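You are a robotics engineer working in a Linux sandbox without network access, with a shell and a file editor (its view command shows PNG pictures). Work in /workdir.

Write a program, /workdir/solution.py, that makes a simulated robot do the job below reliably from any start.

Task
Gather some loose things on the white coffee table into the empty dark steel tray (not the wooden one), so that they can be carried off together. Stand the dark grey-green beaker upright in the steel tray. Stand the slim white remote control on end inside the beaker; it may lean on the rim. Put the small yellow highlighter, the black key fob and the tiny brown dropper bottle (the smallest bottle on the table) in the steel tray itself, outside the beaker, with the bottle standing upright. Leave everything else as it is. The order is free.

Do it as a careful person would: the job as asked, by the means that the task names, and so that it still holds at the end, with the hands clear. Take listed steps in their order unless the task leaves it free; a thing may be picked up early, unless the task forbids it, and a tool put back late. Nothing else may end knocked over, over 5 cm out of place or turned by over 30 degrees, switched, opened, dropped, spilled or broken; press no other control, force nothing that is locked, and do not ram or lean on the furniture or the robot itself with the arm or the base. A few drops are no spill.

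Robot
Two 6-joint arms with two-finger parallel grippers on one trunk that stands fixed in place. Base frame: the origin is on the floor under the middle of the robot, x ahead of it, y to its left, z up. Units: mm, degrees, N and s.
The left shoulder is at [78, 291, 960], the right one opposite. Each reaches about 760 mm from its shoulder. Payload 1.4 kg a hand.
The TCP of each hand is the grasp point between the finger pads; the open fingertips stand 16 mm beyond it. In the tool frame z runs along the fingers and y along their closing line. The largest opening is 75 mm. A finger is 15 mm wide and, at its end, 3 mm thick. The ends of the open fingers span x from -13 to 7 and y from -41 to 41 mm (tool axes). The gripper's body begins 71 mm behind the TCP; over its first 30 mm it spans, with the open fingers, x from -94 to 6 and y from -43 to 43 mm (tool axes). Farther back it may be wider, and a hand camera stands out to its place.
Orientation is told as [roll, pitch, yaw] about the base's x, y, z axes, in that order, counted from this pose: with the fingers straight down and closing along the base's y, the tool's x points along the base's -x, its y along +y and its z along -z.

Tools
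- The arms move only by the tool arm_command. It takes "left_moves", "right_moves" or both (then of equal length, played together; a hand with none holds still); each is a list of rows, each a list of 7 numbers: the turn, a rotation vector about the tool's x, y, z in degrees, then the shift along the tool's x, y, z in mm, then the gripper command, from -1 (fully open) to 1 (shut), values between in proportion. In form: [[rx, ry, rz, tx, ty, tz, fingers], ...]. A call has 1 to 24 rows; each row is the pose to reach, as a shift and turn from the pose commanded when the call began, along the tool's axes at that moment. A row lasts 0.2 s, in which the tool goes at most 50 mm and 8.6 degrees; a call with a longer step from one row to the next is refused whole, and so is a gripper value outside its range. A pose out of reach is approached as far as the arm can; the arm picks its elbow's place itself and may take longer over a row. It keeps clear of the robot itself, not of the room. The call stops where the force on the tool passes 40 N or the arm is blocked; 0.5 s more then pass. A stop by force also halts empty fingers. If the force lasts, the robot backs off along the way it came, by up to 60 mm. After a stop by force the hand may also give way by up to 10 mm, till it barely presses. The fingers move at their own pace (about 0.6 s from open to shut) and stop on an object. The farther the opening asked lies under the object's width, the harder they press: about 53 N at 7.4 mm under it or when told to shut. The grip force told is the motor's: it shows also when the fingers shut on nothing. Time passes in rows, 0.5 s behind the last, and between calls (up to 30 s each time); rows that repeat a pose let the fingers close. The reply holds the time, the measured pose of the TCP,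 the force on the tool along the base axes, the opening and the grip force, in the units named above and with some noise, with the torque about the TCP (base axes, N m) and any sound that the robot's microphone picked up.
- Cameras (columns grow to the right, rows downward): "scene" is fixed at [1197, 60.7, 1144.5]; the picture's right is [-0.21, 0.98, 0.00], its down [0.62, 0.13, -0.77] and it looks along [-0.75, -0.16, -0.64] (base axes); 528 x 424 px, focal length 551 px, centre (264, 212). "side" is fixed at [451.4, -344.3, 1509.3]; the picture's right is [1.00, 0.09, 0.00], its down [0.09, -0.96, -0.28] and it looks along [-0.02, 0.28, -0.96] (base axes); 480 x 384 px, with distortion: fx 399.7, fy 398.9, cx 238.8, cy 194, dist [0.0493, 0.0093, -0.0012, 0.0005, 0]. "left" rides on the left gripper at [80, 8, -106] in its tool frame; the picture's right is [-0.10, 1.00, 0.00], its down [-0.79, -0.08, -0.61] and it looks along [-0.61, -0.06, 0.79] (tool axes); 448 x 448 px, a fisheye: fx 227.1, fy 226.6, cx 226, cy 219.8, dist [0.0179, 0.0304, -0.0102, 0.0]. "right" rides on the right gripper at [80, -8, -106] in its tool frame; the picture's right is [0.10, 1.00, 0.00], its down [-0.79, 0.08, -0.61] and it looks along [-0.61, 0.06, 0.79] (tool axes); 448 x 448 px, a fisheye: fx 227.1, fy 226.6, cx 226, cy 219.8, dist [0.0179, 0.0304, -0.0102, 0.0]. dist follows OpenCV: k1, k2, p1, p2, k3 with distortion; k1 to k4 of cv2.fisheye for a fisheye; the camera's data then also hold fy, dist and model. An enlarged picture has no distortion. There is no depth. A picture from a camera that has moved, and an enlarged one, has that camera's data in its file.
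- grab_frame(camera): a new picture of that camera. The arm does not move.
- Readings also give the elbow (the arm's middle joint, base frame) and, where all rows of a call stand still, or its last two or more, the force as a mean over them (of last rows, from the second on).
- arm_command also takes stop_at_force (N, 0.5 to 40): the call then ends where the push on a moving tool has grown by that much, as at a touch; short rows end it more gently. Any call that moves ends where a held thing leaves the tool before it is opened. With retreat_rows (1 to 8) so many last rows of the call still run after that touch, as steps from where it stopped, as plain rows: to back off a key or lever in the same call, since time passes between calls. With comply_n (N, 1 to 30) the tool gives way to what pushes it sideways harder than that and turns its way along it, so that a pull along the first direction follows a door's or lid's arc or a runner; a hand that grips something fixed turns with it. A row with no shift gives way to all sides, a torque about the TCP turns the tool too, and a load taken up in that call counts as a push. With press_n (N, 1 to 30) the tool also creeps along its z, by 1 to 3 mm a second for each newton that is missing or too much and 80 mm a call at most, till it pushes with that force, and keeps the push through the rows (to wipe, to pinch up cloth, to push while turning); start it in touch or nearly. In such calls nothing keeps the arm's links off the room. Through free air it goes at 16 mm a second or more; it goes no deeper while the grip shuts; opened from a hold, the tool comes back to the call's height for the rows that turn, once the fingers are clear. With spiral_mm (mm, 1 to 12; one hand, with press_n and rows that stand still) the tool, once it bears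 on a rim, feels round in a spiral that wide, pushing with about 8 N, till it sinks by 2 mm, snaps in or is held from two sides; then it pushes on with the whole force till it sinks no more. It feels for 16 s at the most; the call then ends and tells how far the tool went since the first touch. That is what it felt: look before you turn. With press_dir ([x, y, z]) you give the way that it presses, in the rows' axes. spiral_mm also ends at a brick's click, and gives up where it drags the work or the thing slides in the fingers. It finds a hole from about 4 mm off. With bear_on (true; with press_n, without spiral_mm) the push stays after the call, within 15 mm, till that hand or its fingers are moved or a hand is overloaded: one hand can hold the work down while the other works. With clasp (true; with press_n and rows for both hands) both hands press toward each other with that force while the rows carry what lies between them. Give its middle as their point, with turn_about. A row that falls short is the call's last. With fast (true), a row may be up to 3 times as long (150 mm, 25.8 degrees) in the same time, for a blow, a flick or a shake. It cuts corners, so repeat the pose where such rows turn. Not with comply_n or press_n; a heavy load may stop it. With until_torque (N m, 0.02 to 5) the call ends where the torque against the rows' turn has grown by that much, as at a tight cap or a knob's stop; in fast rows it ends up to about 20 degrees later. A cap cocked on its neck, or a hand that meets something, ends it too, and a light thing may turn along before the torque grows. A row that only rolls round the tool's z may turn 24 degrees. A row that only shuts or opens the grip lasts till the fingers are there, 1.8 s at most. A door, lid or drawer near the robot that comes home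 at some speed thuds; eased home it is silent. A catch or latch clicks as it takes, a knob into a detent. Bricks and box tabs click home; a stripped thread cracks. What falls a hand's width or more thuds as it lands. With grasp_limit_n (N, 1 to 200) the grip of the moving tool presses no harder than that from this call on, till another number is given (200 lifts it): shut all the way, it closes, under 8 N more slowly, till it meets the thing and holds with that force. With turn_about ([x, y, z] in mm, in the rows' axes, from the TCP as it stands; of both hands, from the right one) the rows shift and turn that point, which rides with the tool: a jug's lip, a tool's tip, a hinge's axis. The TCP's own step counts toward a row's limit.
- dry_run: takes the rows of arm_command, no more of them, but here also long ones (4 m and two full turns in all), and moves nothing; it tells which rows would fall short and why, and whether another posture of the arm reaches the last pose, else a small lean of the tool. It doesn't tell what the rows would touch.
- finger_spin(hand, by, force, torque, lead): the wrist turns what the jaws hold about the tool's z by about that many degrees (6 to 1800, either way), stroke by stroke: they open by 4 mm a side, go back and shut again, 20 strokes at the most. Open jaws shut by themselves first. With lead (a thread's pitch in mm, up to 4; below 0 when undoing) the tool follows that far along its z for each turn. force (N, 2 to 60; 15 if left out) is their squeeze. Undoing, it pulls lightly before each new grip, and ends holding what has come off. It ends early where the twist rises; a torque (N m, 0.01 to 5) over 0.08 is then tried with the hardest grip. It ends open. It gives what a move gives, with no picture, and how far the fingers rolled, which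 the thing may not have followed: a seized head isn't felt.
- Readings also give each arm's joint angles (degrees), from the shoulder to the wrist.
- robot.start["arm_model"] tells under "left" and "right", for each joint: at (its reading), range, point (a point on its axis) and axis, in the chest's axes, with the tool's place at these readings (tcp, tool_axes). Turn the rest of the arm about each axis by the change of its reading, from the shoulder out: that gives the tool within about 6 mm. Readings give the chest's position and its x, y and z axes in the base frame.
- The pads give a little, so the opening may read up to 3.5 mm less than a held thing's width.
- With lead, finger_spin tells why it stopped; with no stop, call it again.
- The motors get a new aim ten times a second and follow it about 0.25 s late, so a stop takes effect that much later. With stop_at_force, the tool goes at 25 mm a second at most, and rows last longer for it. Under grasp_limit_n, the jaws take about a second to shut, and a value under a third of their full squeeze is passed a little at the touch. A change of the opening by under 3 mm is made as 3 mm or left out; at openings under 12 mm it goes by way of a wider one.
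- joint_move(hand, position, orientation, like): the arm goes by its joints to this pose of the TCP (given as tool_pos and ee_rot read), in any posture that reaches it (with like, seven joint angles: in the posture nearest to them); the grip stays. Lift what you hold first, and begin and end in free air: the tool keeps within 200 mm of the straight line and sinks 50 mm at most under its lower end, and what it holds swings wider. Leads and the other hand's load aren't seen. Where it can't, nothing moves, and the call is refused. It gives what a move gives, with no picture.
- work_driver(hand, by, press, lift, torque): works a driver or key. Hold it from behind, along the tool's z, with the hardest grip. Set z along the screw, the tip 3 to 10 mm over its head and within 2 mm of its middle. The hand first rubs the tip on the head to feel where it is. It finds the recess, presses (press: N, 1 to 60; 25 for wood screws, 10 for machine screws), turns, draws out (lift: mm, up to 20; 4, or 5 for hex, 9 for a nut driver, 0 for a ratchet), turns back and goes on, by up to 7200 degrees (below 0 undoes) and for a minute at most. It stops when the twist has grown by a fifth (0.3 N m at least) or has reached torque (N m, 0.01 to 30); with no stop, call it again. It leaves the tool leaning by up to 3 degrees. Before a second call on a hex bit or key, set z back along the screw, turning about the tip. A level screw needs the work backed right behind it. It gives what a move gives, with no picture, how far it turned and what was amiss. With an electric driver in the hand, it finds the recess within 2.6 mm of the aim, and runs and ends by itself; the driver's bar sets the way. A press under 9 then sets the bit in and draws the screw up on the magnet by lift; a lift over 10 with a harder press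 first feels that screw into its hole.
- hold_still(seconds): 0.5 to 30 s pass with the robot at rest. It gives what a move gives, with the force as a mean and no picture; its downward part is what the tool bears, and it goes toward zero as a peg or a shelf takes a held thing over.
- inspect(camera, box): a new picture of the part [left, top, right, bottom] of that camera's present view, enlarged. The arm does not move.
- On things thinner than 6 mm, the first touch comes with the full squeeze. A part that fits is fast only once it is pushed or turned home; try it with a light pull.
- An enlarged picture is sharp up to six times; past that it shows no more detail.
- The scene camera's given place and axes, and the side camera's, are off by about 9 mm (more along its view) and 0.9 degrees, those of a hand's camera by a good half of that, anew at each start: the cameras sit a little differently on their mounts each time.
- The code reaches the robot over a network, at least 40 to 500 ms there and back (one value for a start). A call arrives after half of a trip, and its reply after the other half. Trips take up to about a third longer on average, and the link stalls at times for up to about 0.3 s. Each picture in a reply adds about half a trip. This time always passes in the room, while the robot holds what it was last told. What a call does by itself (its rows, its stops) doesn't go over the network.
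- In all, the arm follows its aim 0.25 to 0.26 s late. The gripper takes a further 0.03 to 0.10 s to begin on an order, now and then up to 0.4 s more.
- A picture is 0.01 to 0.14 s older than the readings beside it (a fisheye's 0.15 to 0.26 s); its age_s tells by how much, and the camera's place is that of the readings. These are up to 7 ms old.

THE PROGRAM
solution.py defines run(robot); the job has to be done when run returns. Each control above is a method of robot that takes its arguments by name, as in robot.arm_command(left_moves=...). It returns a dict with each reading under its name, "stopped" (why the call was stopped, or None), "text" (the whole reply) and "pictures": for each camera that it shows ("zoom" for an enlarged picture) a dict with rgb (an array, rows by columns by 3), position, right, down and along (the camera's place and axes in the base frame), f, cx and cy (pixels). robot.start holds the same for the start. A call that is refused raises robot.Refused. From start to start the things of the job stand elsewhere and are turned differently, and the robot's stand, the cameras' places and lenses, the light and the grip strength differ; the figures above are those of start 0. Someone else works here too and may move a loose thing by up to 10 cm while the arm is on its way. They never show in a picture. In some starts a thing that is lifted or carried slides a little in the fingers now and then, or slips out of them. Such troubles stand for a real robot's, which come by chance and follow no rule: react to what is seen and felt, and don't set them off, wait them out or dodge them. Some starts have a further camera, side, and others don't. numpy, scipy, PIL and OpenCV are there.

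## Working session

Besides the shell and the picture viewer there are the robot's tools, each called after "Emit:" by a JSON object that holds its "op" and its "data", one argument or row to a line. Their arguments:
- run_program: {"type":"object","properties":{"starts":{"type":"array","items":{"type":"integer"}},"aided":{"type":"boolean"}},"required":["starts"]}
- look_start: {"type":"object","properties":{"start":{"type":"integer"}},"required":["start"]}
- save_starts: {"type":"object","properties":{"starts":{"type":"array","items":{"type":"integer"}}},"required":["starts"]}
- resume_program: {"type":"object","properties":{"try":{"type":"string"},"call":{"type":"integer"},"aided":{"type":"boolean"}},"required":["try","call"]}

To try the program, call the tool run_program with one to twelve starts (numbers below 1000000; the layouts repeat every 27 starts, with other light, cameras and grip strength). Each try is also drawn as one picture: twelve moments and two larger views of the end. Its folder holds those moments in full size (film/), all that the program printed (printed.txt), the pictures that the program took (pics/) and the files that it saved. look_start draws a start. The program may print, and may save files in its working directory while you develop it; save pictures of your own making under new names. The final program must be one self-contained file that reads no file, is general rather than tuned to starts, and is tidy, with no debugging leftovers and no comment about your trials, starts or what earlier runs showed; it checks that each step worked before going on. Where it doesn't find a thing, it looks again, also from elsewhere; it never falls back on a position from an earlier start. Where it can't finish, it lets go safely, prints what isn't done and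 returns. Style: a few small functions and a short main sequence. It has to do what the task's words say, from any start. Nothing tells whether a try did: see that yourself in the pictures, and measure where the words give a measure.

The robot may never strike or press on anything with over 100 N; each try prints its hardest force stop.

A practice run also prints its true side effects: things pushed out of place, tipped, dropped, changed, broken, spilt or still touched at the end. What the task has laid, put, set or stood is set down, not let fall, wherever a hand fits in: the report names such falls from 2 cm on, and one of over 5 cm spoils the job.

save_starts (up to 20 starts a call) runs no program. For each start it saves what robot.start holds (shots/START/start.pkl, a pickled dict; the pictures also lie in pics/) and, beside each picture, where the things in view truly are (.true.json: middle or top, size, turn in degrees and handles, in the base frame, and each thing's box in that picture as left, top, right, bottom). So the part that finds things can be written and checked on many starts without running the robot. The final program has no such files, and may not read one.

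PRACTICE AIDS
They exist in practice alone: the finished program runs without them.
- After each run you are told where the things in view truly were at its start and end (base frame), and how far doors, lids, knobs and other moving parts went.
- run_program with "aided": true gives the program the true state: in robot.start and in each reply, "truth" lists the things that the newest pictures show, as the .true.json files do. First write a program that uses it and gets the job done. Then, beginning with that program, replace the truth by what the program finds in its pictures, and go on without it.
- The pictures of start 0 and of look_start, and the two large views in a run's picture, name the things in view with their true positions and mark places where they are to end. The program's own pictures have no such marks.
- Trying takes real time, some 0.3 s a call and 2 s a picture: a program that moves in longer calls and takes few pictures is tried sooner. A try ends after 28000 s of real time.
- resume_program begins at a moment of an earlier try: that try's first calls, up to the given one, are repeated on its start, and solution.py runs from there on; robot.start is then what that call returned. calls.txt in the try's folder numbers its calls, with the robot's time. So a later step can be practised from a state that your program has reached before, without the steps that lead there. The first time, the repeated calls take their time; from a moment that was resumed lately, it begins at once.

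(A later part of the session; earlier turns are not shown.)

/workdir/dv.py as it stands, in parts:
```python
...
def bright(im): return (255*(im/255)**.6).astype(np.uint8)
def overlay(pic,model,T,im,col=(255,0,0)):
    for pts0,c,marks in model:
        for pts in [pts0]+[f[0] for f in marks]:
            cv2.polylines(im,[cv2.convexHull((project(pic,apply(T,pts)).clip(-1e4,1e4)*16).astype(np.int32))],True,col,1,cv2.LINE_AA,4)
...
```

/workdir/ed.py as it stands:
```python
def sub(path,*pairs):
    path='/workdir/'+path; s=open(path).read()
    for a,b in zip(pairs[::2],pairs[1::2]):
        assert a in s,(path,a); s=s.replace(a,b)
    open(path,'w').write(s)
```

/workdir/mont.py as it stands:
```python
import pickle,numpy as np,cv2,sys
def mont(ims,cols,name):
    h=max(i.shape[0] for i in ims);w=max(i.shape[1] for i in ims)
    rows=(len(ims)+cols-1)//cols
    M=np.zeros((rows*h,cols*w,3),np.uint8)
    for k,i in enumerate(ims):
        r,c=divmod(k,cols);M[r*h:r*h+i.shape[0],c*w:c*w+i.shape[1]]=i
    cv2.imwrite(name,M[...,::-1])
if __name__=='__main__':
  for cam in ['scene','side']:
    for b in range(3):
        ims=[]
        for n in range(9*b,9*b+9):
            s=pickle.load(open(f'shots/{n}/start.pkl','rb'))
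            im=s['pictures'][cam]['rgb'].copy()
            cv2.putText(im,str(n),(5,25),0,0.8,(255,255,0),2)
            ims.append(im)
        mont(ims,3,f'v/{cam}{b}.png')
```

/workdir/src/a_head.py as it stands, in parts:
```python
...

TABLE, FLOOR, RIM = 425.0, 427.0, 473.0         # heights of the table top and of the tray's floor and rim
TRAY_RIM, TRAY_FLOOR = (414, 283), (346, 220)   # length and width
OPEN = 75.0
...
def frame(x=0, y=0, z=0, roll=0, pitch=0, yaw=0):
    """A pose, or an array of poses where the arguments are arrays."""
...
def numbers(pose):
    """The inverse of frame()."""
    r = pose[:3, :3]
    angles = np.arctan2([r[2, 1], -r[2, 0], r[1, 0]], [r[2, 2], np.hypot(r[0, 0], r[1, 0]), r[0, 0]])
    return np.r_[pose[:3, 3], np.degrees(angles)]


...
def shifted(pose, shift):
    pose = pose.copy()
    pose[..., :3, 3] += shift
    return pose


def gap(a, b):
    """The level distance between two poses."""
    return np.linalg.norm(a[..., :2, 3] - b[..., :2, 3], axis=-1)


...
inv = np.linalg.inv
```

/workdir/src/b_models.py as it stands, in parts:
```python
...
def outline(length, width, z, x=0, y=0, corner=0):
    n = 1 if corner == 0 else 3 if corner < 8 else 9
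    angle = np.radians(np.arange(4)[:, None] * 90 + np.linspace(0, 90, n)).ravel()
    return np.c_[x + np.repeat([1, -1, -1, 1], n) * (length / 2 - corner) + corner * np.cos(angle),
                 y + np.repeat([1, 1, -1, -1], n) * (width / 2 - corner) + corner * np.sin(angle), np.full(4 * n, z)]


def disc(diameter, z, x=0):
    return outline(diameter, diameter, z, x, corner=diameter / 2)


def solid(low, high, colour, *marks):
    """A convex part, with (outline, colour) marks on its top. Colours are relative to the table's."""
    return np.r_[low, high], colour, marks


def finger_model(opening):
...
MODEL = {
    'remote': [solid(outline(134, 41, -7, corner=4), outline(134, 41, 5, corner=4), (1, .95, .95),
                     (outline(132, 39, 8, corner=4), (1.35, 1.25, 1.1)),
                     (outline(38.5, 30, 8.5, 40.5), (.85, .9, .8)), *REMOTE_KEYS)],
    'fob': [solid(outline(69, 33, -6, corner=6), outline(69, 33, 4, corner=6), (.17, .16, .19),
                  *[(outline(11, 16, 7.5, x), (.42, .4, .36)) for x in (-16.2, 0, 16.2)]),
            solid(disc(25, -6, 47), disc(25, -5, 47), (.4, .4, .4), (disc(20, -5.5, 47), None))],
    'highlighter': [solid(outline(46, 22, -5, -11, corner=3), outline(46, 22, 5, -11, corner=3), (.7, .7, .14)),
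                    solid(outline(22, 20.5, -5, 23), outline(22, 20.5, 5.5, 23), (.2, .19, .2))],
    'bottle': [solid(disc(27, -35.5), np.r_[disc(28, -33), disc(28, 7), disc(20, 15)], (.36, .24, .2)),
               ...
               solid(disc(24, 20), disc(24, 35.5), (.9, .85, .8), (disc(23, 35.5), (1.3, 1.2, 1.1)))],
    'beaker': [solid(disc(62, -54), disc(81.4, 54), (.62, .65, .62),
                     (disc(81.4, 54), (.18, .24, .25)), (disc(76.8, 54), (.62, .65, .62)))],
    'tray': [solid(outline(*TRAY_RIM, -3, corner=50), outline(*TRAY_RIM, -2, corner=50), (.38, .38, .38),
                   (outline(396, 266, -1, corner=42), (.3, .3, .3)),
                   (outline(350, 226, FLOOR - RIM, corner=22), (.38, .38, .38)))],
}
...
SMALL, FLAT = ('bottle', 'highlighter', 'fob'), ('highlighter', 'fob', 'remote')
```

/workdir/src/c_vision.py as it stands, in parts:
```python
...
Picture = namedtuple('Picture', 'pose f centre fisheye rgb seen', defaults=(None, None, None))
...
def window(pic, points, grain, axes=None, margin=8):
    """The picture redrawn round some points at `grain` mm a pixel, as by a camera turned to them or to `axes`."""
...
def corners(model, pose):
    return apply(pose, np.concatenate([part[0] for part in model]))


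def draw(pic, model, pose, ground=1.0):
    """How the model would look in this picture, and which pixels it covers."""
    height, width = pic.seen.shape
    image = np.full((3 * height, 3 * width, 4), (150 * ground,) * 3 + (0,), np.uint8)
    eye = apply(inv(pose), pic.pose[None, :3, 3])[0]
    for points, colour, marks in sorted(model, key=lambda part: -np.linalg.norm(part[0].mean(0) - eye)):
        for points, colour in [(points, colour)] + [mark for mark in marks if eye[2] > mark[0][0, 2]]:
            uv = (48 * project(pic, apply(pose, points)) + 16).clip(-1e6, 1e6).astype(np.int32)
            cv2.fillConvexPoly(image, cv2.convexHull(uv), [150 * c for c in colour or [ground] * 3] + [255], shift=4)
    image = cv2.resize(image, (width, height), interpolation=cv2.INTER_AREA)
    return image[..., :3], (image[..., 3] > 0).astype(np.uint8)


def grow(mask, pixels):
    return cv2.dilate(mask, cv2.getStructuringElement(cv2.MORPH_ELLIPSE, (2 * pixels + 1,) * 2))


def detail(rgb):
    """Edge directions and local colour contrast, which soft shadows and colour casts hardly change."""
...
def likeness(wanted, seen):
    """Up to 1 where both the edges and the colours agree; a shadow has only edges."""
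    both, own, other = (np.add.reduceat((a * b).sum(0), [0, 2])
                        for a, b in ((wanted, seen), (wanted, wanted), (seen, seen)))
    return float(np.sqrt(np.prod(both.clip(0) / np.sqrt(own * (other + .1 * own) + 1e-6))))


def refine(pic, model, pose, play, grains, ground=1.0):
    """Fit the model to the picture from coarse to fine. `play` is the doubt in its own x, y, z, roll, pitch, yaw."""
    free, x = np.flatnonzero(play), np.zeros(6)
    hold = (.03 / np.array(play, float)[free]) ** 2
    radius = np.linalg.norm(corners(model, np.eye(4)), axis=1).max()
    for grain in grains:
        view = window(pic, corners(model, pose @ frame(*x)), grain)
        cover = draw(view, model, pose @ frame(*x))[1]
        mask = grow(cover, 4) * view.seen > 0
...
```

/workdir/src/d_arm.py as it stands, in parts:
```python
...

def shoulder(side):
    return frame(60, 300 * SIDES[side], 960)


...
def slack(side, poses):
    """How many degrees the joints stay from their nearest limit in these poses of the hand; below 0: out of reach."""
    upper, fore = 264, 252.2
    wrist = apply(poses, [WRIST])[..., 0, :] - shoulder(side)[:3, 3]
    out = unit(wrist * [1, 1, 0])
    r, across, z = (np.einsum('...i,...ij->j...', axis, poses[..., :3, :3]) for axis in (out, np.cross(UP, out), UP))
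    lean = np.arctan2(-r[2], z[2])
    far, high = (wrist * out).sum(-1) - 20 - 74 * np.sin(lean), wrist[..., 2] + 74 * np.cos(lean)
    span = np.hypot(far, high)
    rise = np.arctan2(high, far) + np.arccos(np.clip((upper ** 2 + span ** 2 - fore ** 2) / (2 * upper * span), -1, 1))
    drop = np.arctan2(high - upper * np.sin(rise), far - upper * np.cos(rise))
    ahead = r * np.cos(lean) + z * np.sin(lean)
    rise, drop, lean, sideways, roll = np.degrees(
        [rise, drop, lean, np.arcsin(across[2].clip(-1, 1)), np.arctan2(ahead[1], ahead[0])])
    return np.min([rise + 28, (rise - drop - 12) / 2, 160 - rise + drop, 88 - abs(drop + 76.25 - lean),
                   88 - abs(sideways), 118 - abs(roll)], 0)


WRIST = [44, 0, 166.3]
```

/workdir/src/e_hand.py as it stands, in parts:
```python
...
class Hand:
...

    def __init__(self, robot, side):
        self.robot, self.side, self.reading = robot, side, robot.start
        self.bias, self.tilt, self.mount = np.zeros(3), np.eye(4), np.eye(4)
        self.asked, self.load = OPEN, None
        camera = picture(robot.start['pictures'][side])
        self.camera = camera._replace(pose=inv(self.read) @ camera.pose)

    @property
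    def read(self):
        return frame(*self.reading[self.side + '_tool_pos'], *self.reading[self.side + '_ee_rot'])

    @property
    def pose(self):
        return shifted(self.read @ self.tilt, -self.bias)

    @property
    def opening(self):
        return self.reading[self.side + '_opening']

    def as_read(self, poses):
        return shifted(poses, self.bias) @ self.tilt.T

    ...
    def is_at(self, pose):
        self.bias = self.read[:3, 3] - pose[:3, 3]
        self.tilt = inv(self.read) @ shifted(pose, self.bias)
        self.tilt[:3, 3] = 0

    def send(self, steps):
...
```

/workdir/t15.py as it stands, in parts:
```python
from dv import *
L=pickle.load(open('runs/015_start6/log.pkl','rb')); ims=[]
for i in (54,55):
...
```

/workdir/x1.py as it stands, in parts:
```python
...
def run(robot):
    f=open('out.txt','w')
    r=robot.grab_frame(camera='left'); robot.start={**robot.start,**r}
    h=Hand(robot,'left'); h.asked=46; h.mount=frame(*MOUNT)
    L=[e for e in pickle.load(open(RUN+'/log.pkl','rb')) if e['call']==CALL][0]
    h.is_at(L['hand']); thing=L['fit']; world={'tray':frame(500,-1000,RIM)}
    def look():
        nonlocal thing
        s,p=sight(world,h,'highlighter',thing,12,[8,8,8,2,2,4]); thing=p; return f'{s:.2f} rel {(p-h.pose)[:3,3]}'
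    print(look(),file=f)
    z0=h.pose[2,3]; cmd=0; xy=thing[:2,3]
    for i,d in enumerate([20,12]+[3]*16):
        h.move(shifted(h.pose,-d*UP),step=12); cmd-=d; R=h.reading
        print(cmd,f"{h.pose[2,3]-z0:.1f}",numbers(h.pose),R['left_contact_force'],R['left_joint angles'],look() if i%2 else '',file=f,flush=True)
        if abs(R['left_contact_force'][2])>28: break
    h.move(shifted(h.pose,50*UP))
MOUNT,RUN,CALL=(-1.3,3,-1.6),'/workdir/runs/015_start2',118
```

```bash
cd /workdir && cat > sh.py <<'EOF'
# sh.py RUN i j k ... : shows logged looks with their fits
from dv import *
ims=[]
for a in sys.argv[1:]:
    if not a.isdigit(): L=pickle.load(open(glob.glob(f'runs/{a}*')[0]+'/log.pkl','rb')); continue
    e=L[int(a)]; pic=Picture(*e['pic']); im=(bright(pic.rgb)*(.7+.3*pic.seen[...,None])).astype(np.uint8); m=MODEL[e.get('name','tray')]
    if 'pose' in e and 'name' in e: overlay(pic,m,e['pose'],im,(0,255,0))
    overlay(pic,m,e['fit'],im); im=cv2.resize(im[::-1,::-1],(400,400),interpolation=cv2.INTER_AREA); cv2.putText(im,f"{a} {e['score']:.2f}",(2,14),0,.5,(255,255,0),1); ims.append(im)
mont(ims,min(len(ims),4 if len(ims)>6 else 3),'v/a.jpg')
EOF
python3 sh.py 015_start6 44 45 47 85 015_start2 7 8 59 55
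```

```text
(no output)
```

View /workdir/v/a.jpg

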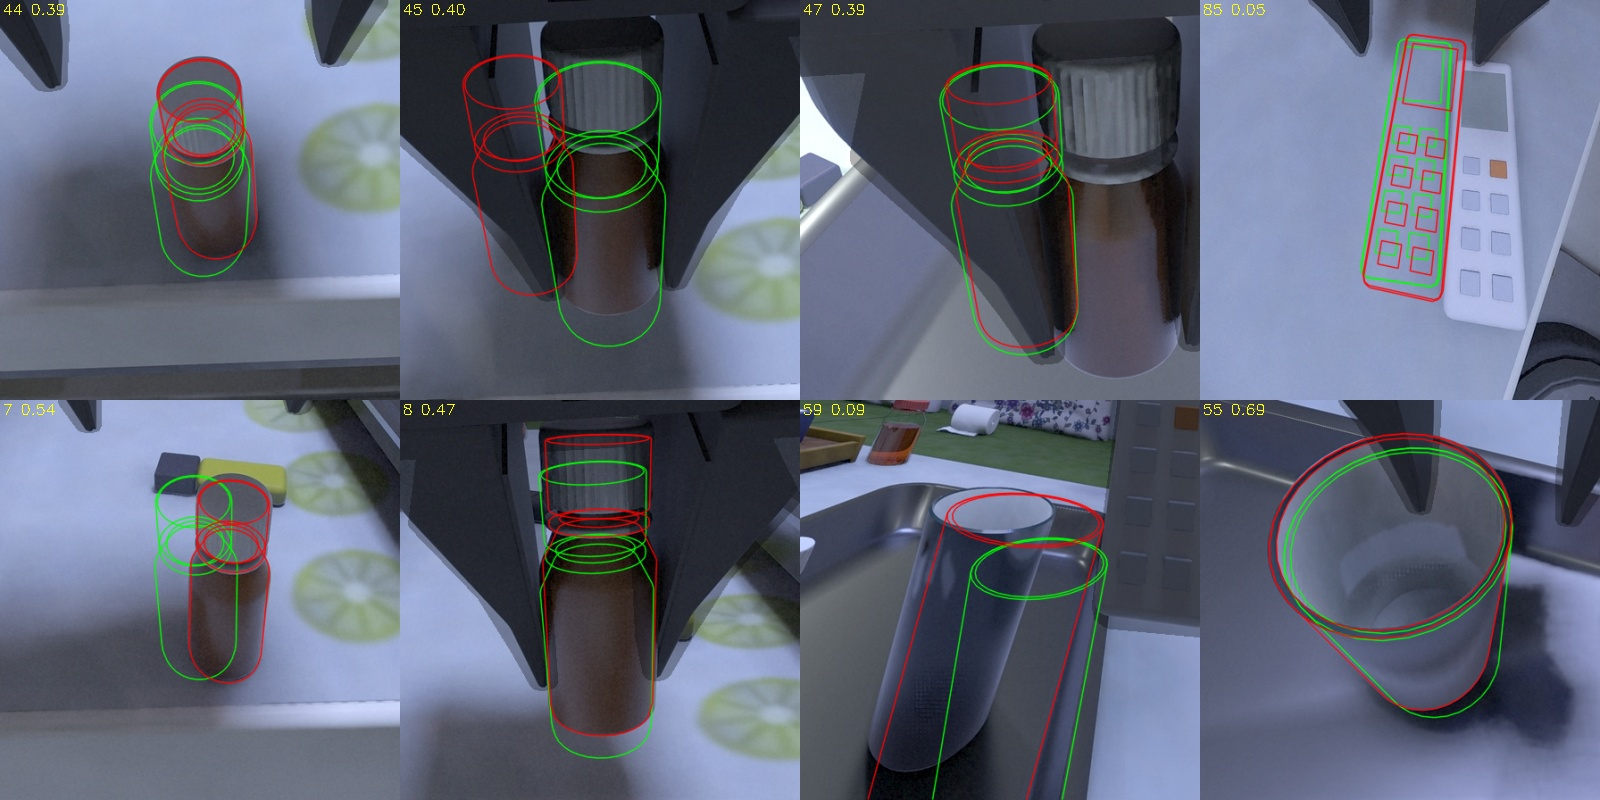

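```bash
cd /workdir && cp -r src v/src_015 && python3 - <<'EOF'
from ed import sub
sub('src/a_head.py',"425.0, 427.0, 473.0","425.0, 429.0, 473.0","(414, 283), (346, 220)","(420, 290), (346, 220)")
sub('src/b_models.py',
'''"""A convex part, with (outline, colour) marks on its top. Colours are relative to the table's."""''',
'''"""A convex part, with (outline, colour) marks on its top.

    A colour is counted from the table's; a single number is counted from the surface that the thing stands on.
    """''',
"(disc(20, -5.5, 47), None)","(disc(20, -5.5, 47), 1)",
"outline(69, 33, -6, corner=6), outline(69, 33, 4, corner=6)","outline(68, 31.5, -6, corner=6), outline(68, 31.5, 4, corner=6)",
"outline(46, 22, -5, -11, corner=3), outline(46, 22, 5, -11, corner=3)","outline(45, 20.5, -5, -11, corner=3), outline(45, 20.5, 4, -11, corner=3)",
"outline(22, 20.5, -5, 23), outline(22, 20.5, 5.5, 23)","outline(22, 19, -5, 22.5), outline(22, 19, 4.5, 22.5)",
"disc(81.4, 54), (.62, .65, .62),\n","disc(81.4, 54), .6,\n",
'''solid(outline(*TRAY_RIM, -3, corner=50), outline(*TRAY_RIM, -2, corner=50), (.38, .38, .38),
                   (outline(396, 266, -1, corner=42), (.3, .3, .3)),
                   (outline(350, 226, FLOOR - RIM, corner=22), (.38, .38, .38)))''',
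'''solid(outline(*TRAY_RIM, -3, corner=55), outline(*TRAY_RIM, -2, corner=55), .45,
                   (outline(400, 270, 0, corner=45), .27), (outline(354, 224, FLOOR - RIM, corner=22), .38))''')
sub('src/c_vision.py',
"            cv2.fillConvexPoly(image, cv2.convexHull(uv), [150 * c for c in colour or [ground] * 3] + [255], shift=4)",
"            colour = [ground * colour] * 3 if np.isscalar(colour) else colour\n            cv2.fillConvexPoly(image, cv2.convexHull(uv), [150 * c for c in colour] + [255], shift=4)")
s=open('src/c_vision.py').read(); i=s.index('def refine(')
open('src/c_vision.py','w').write(s[:i]+'''def refine(pic, model, pose, play, grains, ground=1.0, pivot=None, axes=None):
    """Fit the model to the picture from coarse to fine: (score, pose).

    `play` is the doubt in x, y, z, roll, pitch and yaw, in the model's own frame or in that of the pivot.
    """
    pivot = pose if pivot is None else pivot
    free, x, own = np.flatnonzero(play), np.zeros(6), inv(pivot) @ pose
    hold = (.03 / np.array(play, float)[free]) ** 2
    radius = np.linalg.norm(corners(model, own), axis=1).max()

    def drawn(x):
        return draw(view, model, pivot @ frame(*x) @ own, ground)

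    def looks(x):
        wanted = detail(drawn(x)[0])[mask].ravel()
        return wanted / (np.linalg.norm(wanted) + 1e-6)

    for grain in grains:
        view = window(pic, corners(model, pivot @ frame(*x) @ own), grain, axes)
        whole = grow(drawn(x)[1], 4)
        mask = whole * view.seen > 0
        if mask.sum() < 30:
            return 0.0, pose
        seen = detail(view.rgb)[mask].ravel()
        steps = np.diag(.4 * grain * np.r_[1, 1, 1, [np.degrees(1 / radius)] * 3])[free]
        for _ in range(8):
            now = looks(x)
            slope = np.array([(looks(x + s) - looks(x - s)) / (2 * s.sum()) for s in steps])
            gain = max(now @ seen, 1e-3)
            change = np.zeros(6)
            change[free] = np.linalg.solve(slope @ slope.T + np.diag(hold),
                                           slope @ (seen / gain - now) - hold * x[free])
            x = max((x + k * change for k in (0, 1, 3, 8)),
                    key=lambda x: looks(x) @ seen / gain - hold @ x[free] ** 2 / 2)
            if looks(x) @ seen < 1.002 * gain:
                break
    score = likeness(looks(x).reshape(-1, 5), seen.reshape(-1, 5), np.linalg.norm(detail(drawn(x)[0])[mask]))
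    return score * min(1, 2 * mask.sum() / whole.sum()) - 2 * hold @ x[free] ** 2, pivot @ frame(*x) @ own
''')
sub('src/c_vision.py',"    score = likeness(looks(x).reshape(-1, 5), seen.reshape(-1, 5), np.linalg.norm(detail(drawn(x)[0])[mask]))\n","    score = likeness(detail(drawn(x)[0])[mask], seen.reshape(-1, 5))\n")
sub('src/d_arm.py',"(rise - drop - 12) / 2, 160 - rise + drop, 88 - abs(drop + 76.25 - lean),\n                   88 - abs(sideways)",
"(rise - drop - 12 - (span - upper - fore).clip(0)) / 2, 160 - rise + drop,\n                   88 - abs(drop + 76.25 - lean), 88 - abs(sideways)",
"\n\n\nWRIST = [44, 0, 166.3]\n","\n","def shoulder(side):","WRIST = [44, 0, 166.3]      # where the wrist's joints meet the hand, in its frame\n\n\ndef shoulder(side):")
sub('src/e_hand.py',
"        return shifted(self.read @ self.tilt, -self.bias)","        return shifted(turned(self.read, self.tilt), -self.bias)",
"np.zeros(3), np.eye(4), np.eye(4)","np.zeros(3), np.eye(3), np.eye(4)",
"        return shifted(poses, self.bias) @ self.tilt.T","        return shifted(turned(poses, self.tilt.T), self.bias)",
'''        self.bias = self.read[:3, 3] - pose[:3, 3]
        self.tilt = inv(self.read) @ shifted(pose, self.bias)
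        self.tilt[:3, 3] = 0
''','''        self.bias, self.tilt = (self.read - pose)[:3, 3], pose[:3, :3] @ self.read[:3, :3].T
''',
'''    def as_read(''','''    @property
    def push(self):
        return self.reading[self.side + '_contact_force'][2]

    def as_read(''')
sub('src/a_head.py','''def gap(a, b):''','''def turned(pose, rotation):
    pose = pose.copy()
    pose[..., :3, :3] = rotation @ pose[..., :3, :3]
    return pose


def gap(a, b):''')
EOF
cat > t16.py <<'EOF'
# in-hand and hover refits with the present models
from dv import *
for f in sys.argv[1:]:
  for i,e in enumerate(pickle.load(open(f+'/log.pkl','rb'))):
    if e['kind']=='check_load':
        pic=Picture(*e['pic']); n=e['name']; H=e['hand']; p=e['pose'].copy()
        if n!='beaker': p=shifted(p,-H[:3,1]*(inv(H)@p)[1,3])
        s,q=refine(pic,MODEL[n],p,[8,3,8,4,6,4] if n=='beaker' else [8,1,8,1.5,6,1.5],(3,2,1,.6),e['shade'],H)
        r=inv(H)@q; ax=r[:3,0]; mid=r[2,3]-r[0,3]*ax[2]/ax[0]
        print(f[5:],i,n[:4],f"{e['score']:.2f}>{s:.2f}",numbers(inv(H)@e['pose']),numbers(r),f'mid {mid:.1f}' if n in FLAT else '')
EOF
python3 t16.py runs/015* runs/014*
```

```text
015_start2 8 bott 0.47>0.39 [ 4.5 -0.3 -4.2 -0.1 25.3  0. ] [ 16.4  -1.1 -10.7   0.7  43.9  -1.2] 
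015_start2 10 bott 0.47>0.47 [ 9.  -0.2  0.9 11.9 26.9 22. ] [ 7.2 -2.2  3.2  9.8 25.6 18. ] 
015_start2 24 high 0.61>0.62 [  0.9  -3.5 -12.3  -1.2  19.   -0.5] [ -7.4   0.1 -16.7  -0.9  18.7   0.5] mid -19.2
015_start2 26 high 0.62>0.60 [ -3.5  -0.4 -24.7  -0.9  16.6   0.9] [ -5.   -2.4 -20.5  -4.3  18.4   0.4] mid -22.1
015_start2 40 fob 0.61>0.59 [ 20.2  -5.6 -19.5  -1.8  24.8   0.3] [ 20.1  -1.1 -28.9  -1.1  22.7  -1.6] mid -20.4
015_start2 42 fob 0.65>0.65 [ 20.3  -1.  -29.3  -0.8  23.2  -1.1] [ 17.4  -2.3 -26.8  -1.6  23.6  -1.9] mid -19.2
015_start2 52 beak 0.66>0.55 [  1.8  33.6 -52.9  -2.    7.   30.1] [ -1.2  23.8 -40.8  -5.5   8.8  28.9] 
015_start2 54 beak 0.61>0.53 [  3.5  32.6 -50.5  -0.9   7.   38.1] [ 15.8  40.3 -63.4  -3.1   2.7  37.2] 
015_start2 58 remo 0.82>0.82 [-46.5  -2.8 -15.8  -0.  -10.6  -0.1] [-46.1  -0.6 -28.    0.4 -13.8   1.2] mid -16.7
015_start2 60 remo 0.49>0.50 [-46.   -0.4 -28.1   1.4 -13.8   1.3] [-46.1   0.6 -30.    2.9 -18.1   0. ] mid -14.9
015_start6 45 bott 0.40>0.35 [ 4.4  0.6 -4.1 -0.1  5.1  0.1] [14.6 -0.7 -1.7  2.6 12.7 -0.5] 
015_start6 47 bott 0.39>0.41 [ 34.   22.4 -24.3   1.5   7.   -9.3] [ 33.1  -1.4 -27.1  -2.1  25.7  -9.7] 
015_start6 55 high 0.61>0.62 [ -3.6  -0.1 -10.8   1.1  14.2   0.1] [ -6.7   0.3 -19.8   0.7  18.    0.5] mid -22.0
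015_start6 57 high 0.61>0.61 [ -2.4  -0.1 -29.2  -0.5  14.7   0.6] [ -4.6  -0.7 -20.3   0.5  18.6   0.3] mid -21.9
015_start6 62 fob 0.66>0.66 [  2.2   1.6 -12.    0.5  14.7   0. ] [  3.2   0.1 -20.8  -1.5  16.6  -0.3] mid -19.8
015_start6 64 fob 0.70>0.71 [  5.1  -0.  -23.5  -2.2  16.   -0.3] [  4.1  -0.4 -22.7  -1.6  16.    0. ] mid -21.5
015_start6 81 beak 0.46>0.47 [-22.1  36.  -45.9  -4.5  30.1   0.2] [-16.9  36.7 -45.8  -3.4  28.   -0.4] 
015_start6 83 beak 0.46>0.46 [-14.8  37.7 -47.3  -4.1  27.   -2. ] [-15.3  38.6 -48.1  -5.8  27.5  -5.6] 
015_start6 93 remo 0.77>0.76 [-45.   -0.1 -21.1   0.3 -15.6   0.1] [-40.7  -2.  -23.8   1.  -11.9   2.5] mid -15.2
015_start6 102 remo 0.76>0.76 [-45.5  -1.4 -21.   -0.4 -15.3   0.1] [-44.2  -1.9 -23.5   0.9 -12.7   2.4] mid -13.5
015_start6 104 remo 0.50>0.49 [-44.1  -1.9 -23.7   1.7 -12.7   2.4] [-44.7  -1.1 -23.5   4.1 -12.9   2.5] mid -13.3
015_start6 106 remo 0.51>0.51 [-44.6  -1.4 -23.7   2.9 -12.4   2.3] [-44.7  -1.5 -23.5   2.2 -13.1   2.1] mid -13.1
015_start6 108 remo 0.51>0.51 [-44.7  -1.4 -23.8   4.3 -12.8   2. ] [-44.9  -1.3 -23.    4.9 -13.1   1.8] mid -12.6
014_start18 9 bott 0.38>0.53 [ 3.8  1.3 -3.7 -0.2 30.6  0.2] [ 2.4 -0.2  1.5 -0.2 29.7 -1.6] 
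014_start18 11 bott 0.46>0.53 [ 7.9 -1.2 -7.  -0.1 28.4 -6.6] [ 3.8 -0.9 -0.7 -2.1 31.4 -8.2] 
```

```bash
cd /workdir && cat > t17.py <<'EOF'
from dv import *
ims=[]
for f in ['runs/015_start2','runs/015_start6','runs/014_start18']:
  n=0
  for i,e in enumerate(pickle.load(open(f+'/log.pkl','rb'))):
    if e.get('name')=='bottle' and e['kind']!='locate':
        pic=Picture(*e['pic']); im=pic.rgb.astype(float); im=(255*(im/np.percentile(im,97)).clip(0,1)**.6).astype(np.uint8); im=cv2.resize(im[::-1,::-1],(380,380)); cv2.putText(im,f"{f[-7:]} {i} {e['kind']}",(2,14),0,.5,(255,255,0),1); ims.append(im)
mont(ims[:12],4,'v/a.jpg')
EOF
python3 t17.py
```

```text
(no output)
```

View /workdir/v/a.jpg

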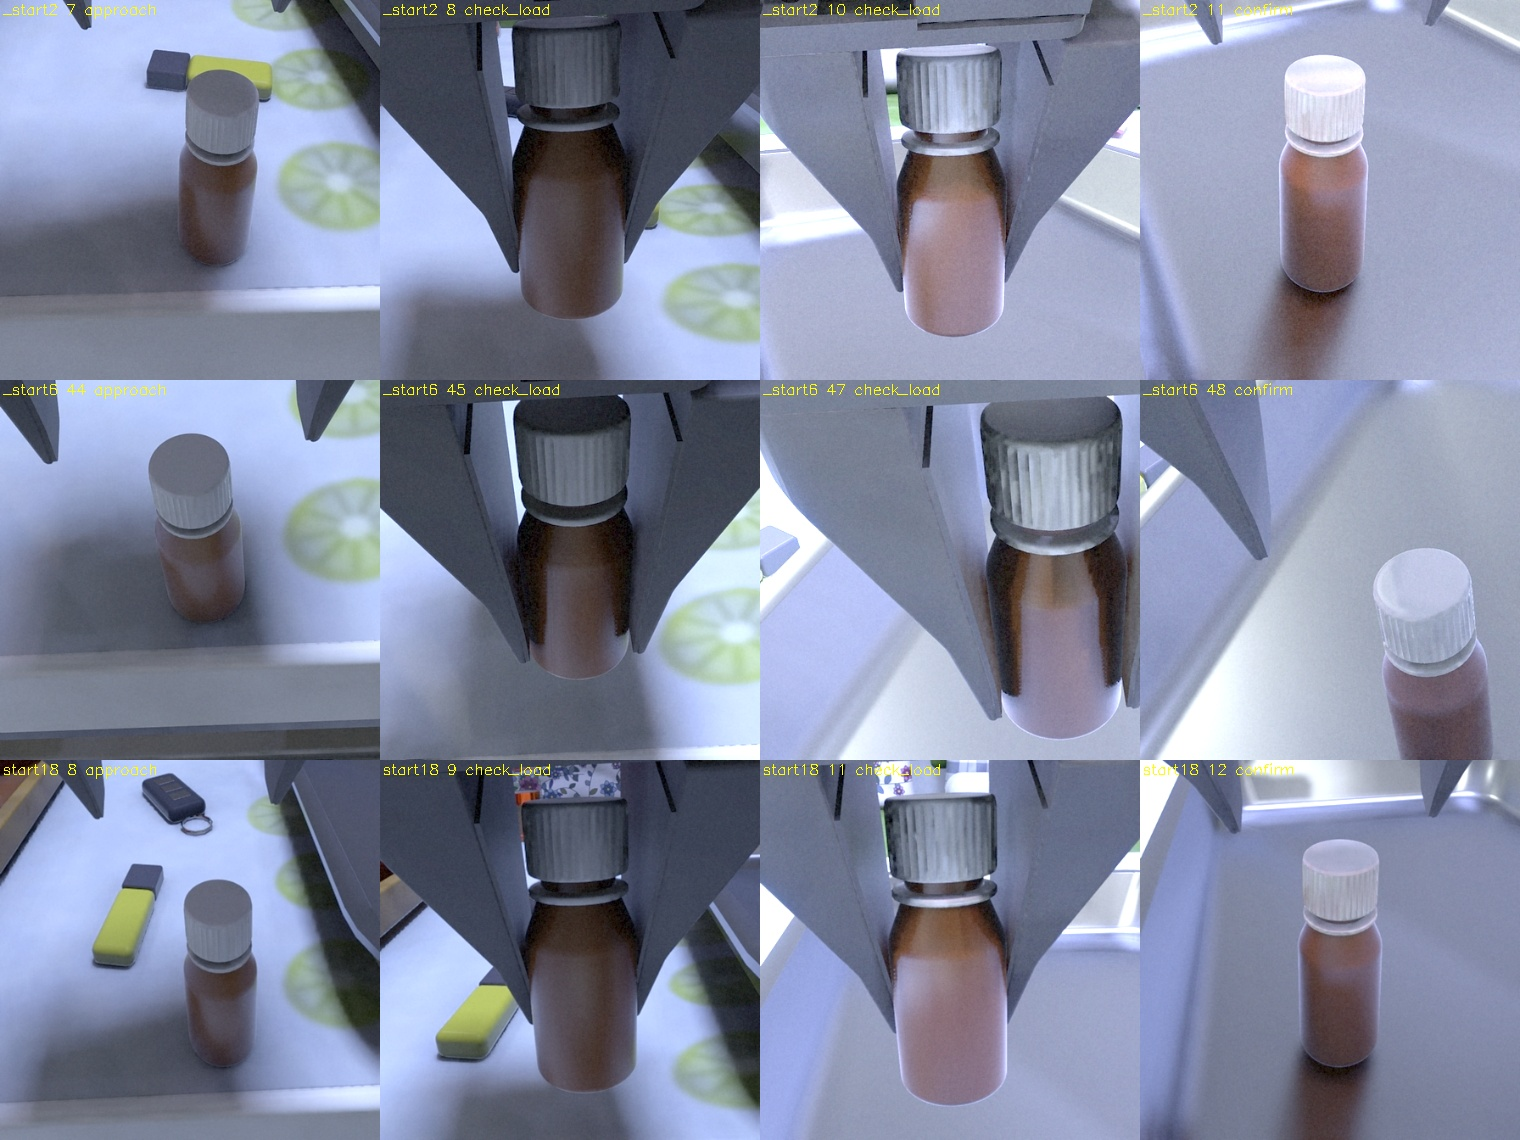

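```bash
cd /workdir && cat > t17.py <<'EOF'
from dv import *
def bottle(p):
    return [solid(disc(p['d0'],-35.5),np.r_[disc(p['d'],-33),disc(p['d'],p['zs']),disc(p['dn'],p['zn']),disc(p['dn'],p['zc'])][:-36],tuple(np.array([1,p['g'],p['b']])*p['body'])),
            solid(disc(p['dr'],p['zr']),disc(p['dr'],p['zr']+p['tr']),(p['ring'],)*3,(disc(p['dn'],p['zr']+p['tr']),tuple(np.array([1,p['g'],p['b']])*p['neck']))),
            solid(disc(p['dn'],p['zr']+p['tr']),disc(p['dn'],p['zc']),tuple(np.array([1,p['g'],p['b']])*p['neck'])),
            solid(disc(p['dc'],p['zc']),disc(p['dc'],35.5),(p['cap'],)*3,(disc(p['dc']-1,35.5),(p['top'],)*3))]
P=dict(d0=26.5,d=27.5,zs=7,dn=19,zn=15,dr=24,zr=15.5,tr=1.5,zc=20,dc=24,body=.36,g=.66,b=.55,ring=.7,neck=.3,cap=.75,top=.9)
STEP=dict(d0=1,zs=2,dn=1,zn=1,dr=.6,zr=.7,tr=.5,zc=.7,dc=.5,body=.06,g=.07,b=.07,ring=.12,neck=.08,cap=.12,top=.2)
E=[]
for f in ['runs/015_start2','runs/015_start6','runs/014_start18']:
  n=0
  for i,e in enumerate(pickle.load(open(f+'/log.pkl','rb'))):
    if e.get('name')!='bottle' or e['score']<.25: continue
    pic=Picture(*e['pic']); H=e['hand']
    if e['kind']=='locate':
        n+=1
        if n in(1,4): E.append([f'{f[-2:]}#{i}',pic,e['fit'],[4,4,8,0,0,0],e['shade'],None,H])
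    elif e['kind']=='check_load':
        pic.seen[:]=1; pic.seen[grow(draw(pic,GRIPPER,H)[1],int(pic.f[0]/60))>0]=0
        rel=frame(8,0,0,0,{'t2':26,'t6':5,'18':30}[f[-2:]]) if f[-2:]!='t6' else frame(10,0,3,0,5)
        E.append([f'{f[-2:]}#{i}',pic,H@rel,[8,2,8,2,8,0],.42,H,H])
    else: E.append([f'{f[-2:]}#{i}',pic,e['fit'],[8,8,8,3,3,0],e['shade'],None,H])
def ev(p,grains=(.6,),keep=False):
    m=bottle(p); out=[]
    for e in E:
        s,q=refine(e[1],m,e[2],e[3],grains,e[4],e[5]); out.append(s)
        if keep: e[2]=q
    return np.array(out)
if __name__=='__main__':
    ev(P,(2,1,.6),True); cur=ev(P,keep=True); np.set_printoptions(precision=2); print(cur,flush=True)
    for rnd in range(2):
        for k,d in STEP.items():
            for sg in (1,-1):
                ok=False
                while True:
                    Q={**P,k:round(P[k]+sg*d,3)}; s=ev(Q)
                    if s.mean()>cur.mean()+.001: P,cur,ok=Q,s,True
                    else: break
                if ok: break
        cur=ev(P,keep=True); print(P,cur,flush=True)
    ims=[]
    for e in E:
        print(e[0],numbers(inv(e[6])@e[2]) if e[5] is not None else numbers(e[2]))
        im=bright(e[1].rgb).copy(); overlay(e[1],bottle(P),e[2],im); ims.append(cv2.resize(im[::-1,::-1],(300,300)))
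    mont(ims,6,'v/a.jpg')
EOF
time python3 t17.py
```

```text
[0.54 0.59 0.45 0.46 0.5  0.57 0.46 0.39 0.46 0.36 0.36 0.55 0.57 0.47 0.45 0.45 0.54]
{'d0': 27.5, 'd': 27.5, 'zs': 3, 'dn': 21, 'zn': 15, 'dr': 24, 'zr': 14.8, 'tr': 1.5, 'zc': 20, 'dc': 24, 'body': 0.36, 'g': 0.66, 'b': 0.55, 'ring': 0.7, 'neck': 0.14, 'cap': 0.63, 'top': 0.9} [0.54 0.63 0.48 0.48 0.5  0.59 0.46 0.39 0.48 0.42 0.39 0.57 0.61 0.49 0.48 0.47 0.56]
{'d0': 27.5, 'd': 27.5, 'zs': 3, 'dn': 21, 'zn': 15, 'dr': 24, 'zr': 14.8, 'tr': 1.5, 'zc': 20, 'dc': 24, 'body': 0.36, 'g': 0.66, 'b': 0.55, 'ring': 0.7, 'neck': 0.14, 'cap': 0.63, 'top': 0.9} [0.53 0.62 0.48 0.48 0.49 0.59 0.46 0.38 0.48 0.42 0.39 0.57 0.61 0.49 0.48 0.47 0.56]
t2#6 [383.63 254.53 460.7    0.    -0.     0.  ]
t2#7 [387.06 242.54 453.92   3.     3.65  -0.04]
t2#8 [ 8.38 -1.11  2.73  1.69 28.75  0.59]
t2#10 [ 9.5  -1.29  1.01  1.7  31.18  0.76]
t2#11 [513.74  83.78 463.11   6.02   8.41  -2.92]
t2#36 [518.26  78.2  461.36   0.    -0.    -3.08]
t6#5 [313.34 338.9  463.34   0.    -0.     0.  ]
t6#30 [302.24 324.5  450.11   0.    -0.     0.2 ]
t6#44 [322.72 333.8  447.33  -2.77   7.74  -0.24]
t6#45 [ 9.8  -0.07  6.03  1.21  9.28  0.07]
t6#47 [18.7  -0.7  -4.97  1.69 13.86  0.24]
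18#7 [392.19 250.77 452.82   0.    -0.     0.  ]
18#8 [386.45 239.84 439.08  -0.13   0.71  -0.01]
18#9 [ 3.52 -0.27  0.71  0.8  32.18  0.4 ]
18#11 [ 3.9  -0.22  0.08  1.02 32.58  0.52]
18#12 [524.48 104.21 455.27   0.66   7.95 -18.22]
18#31 [506.28 105.73 460.51   0.    -0.   -18.01]
real	1m17.074s
user	1m17.490s
sys	0m0.688s
```

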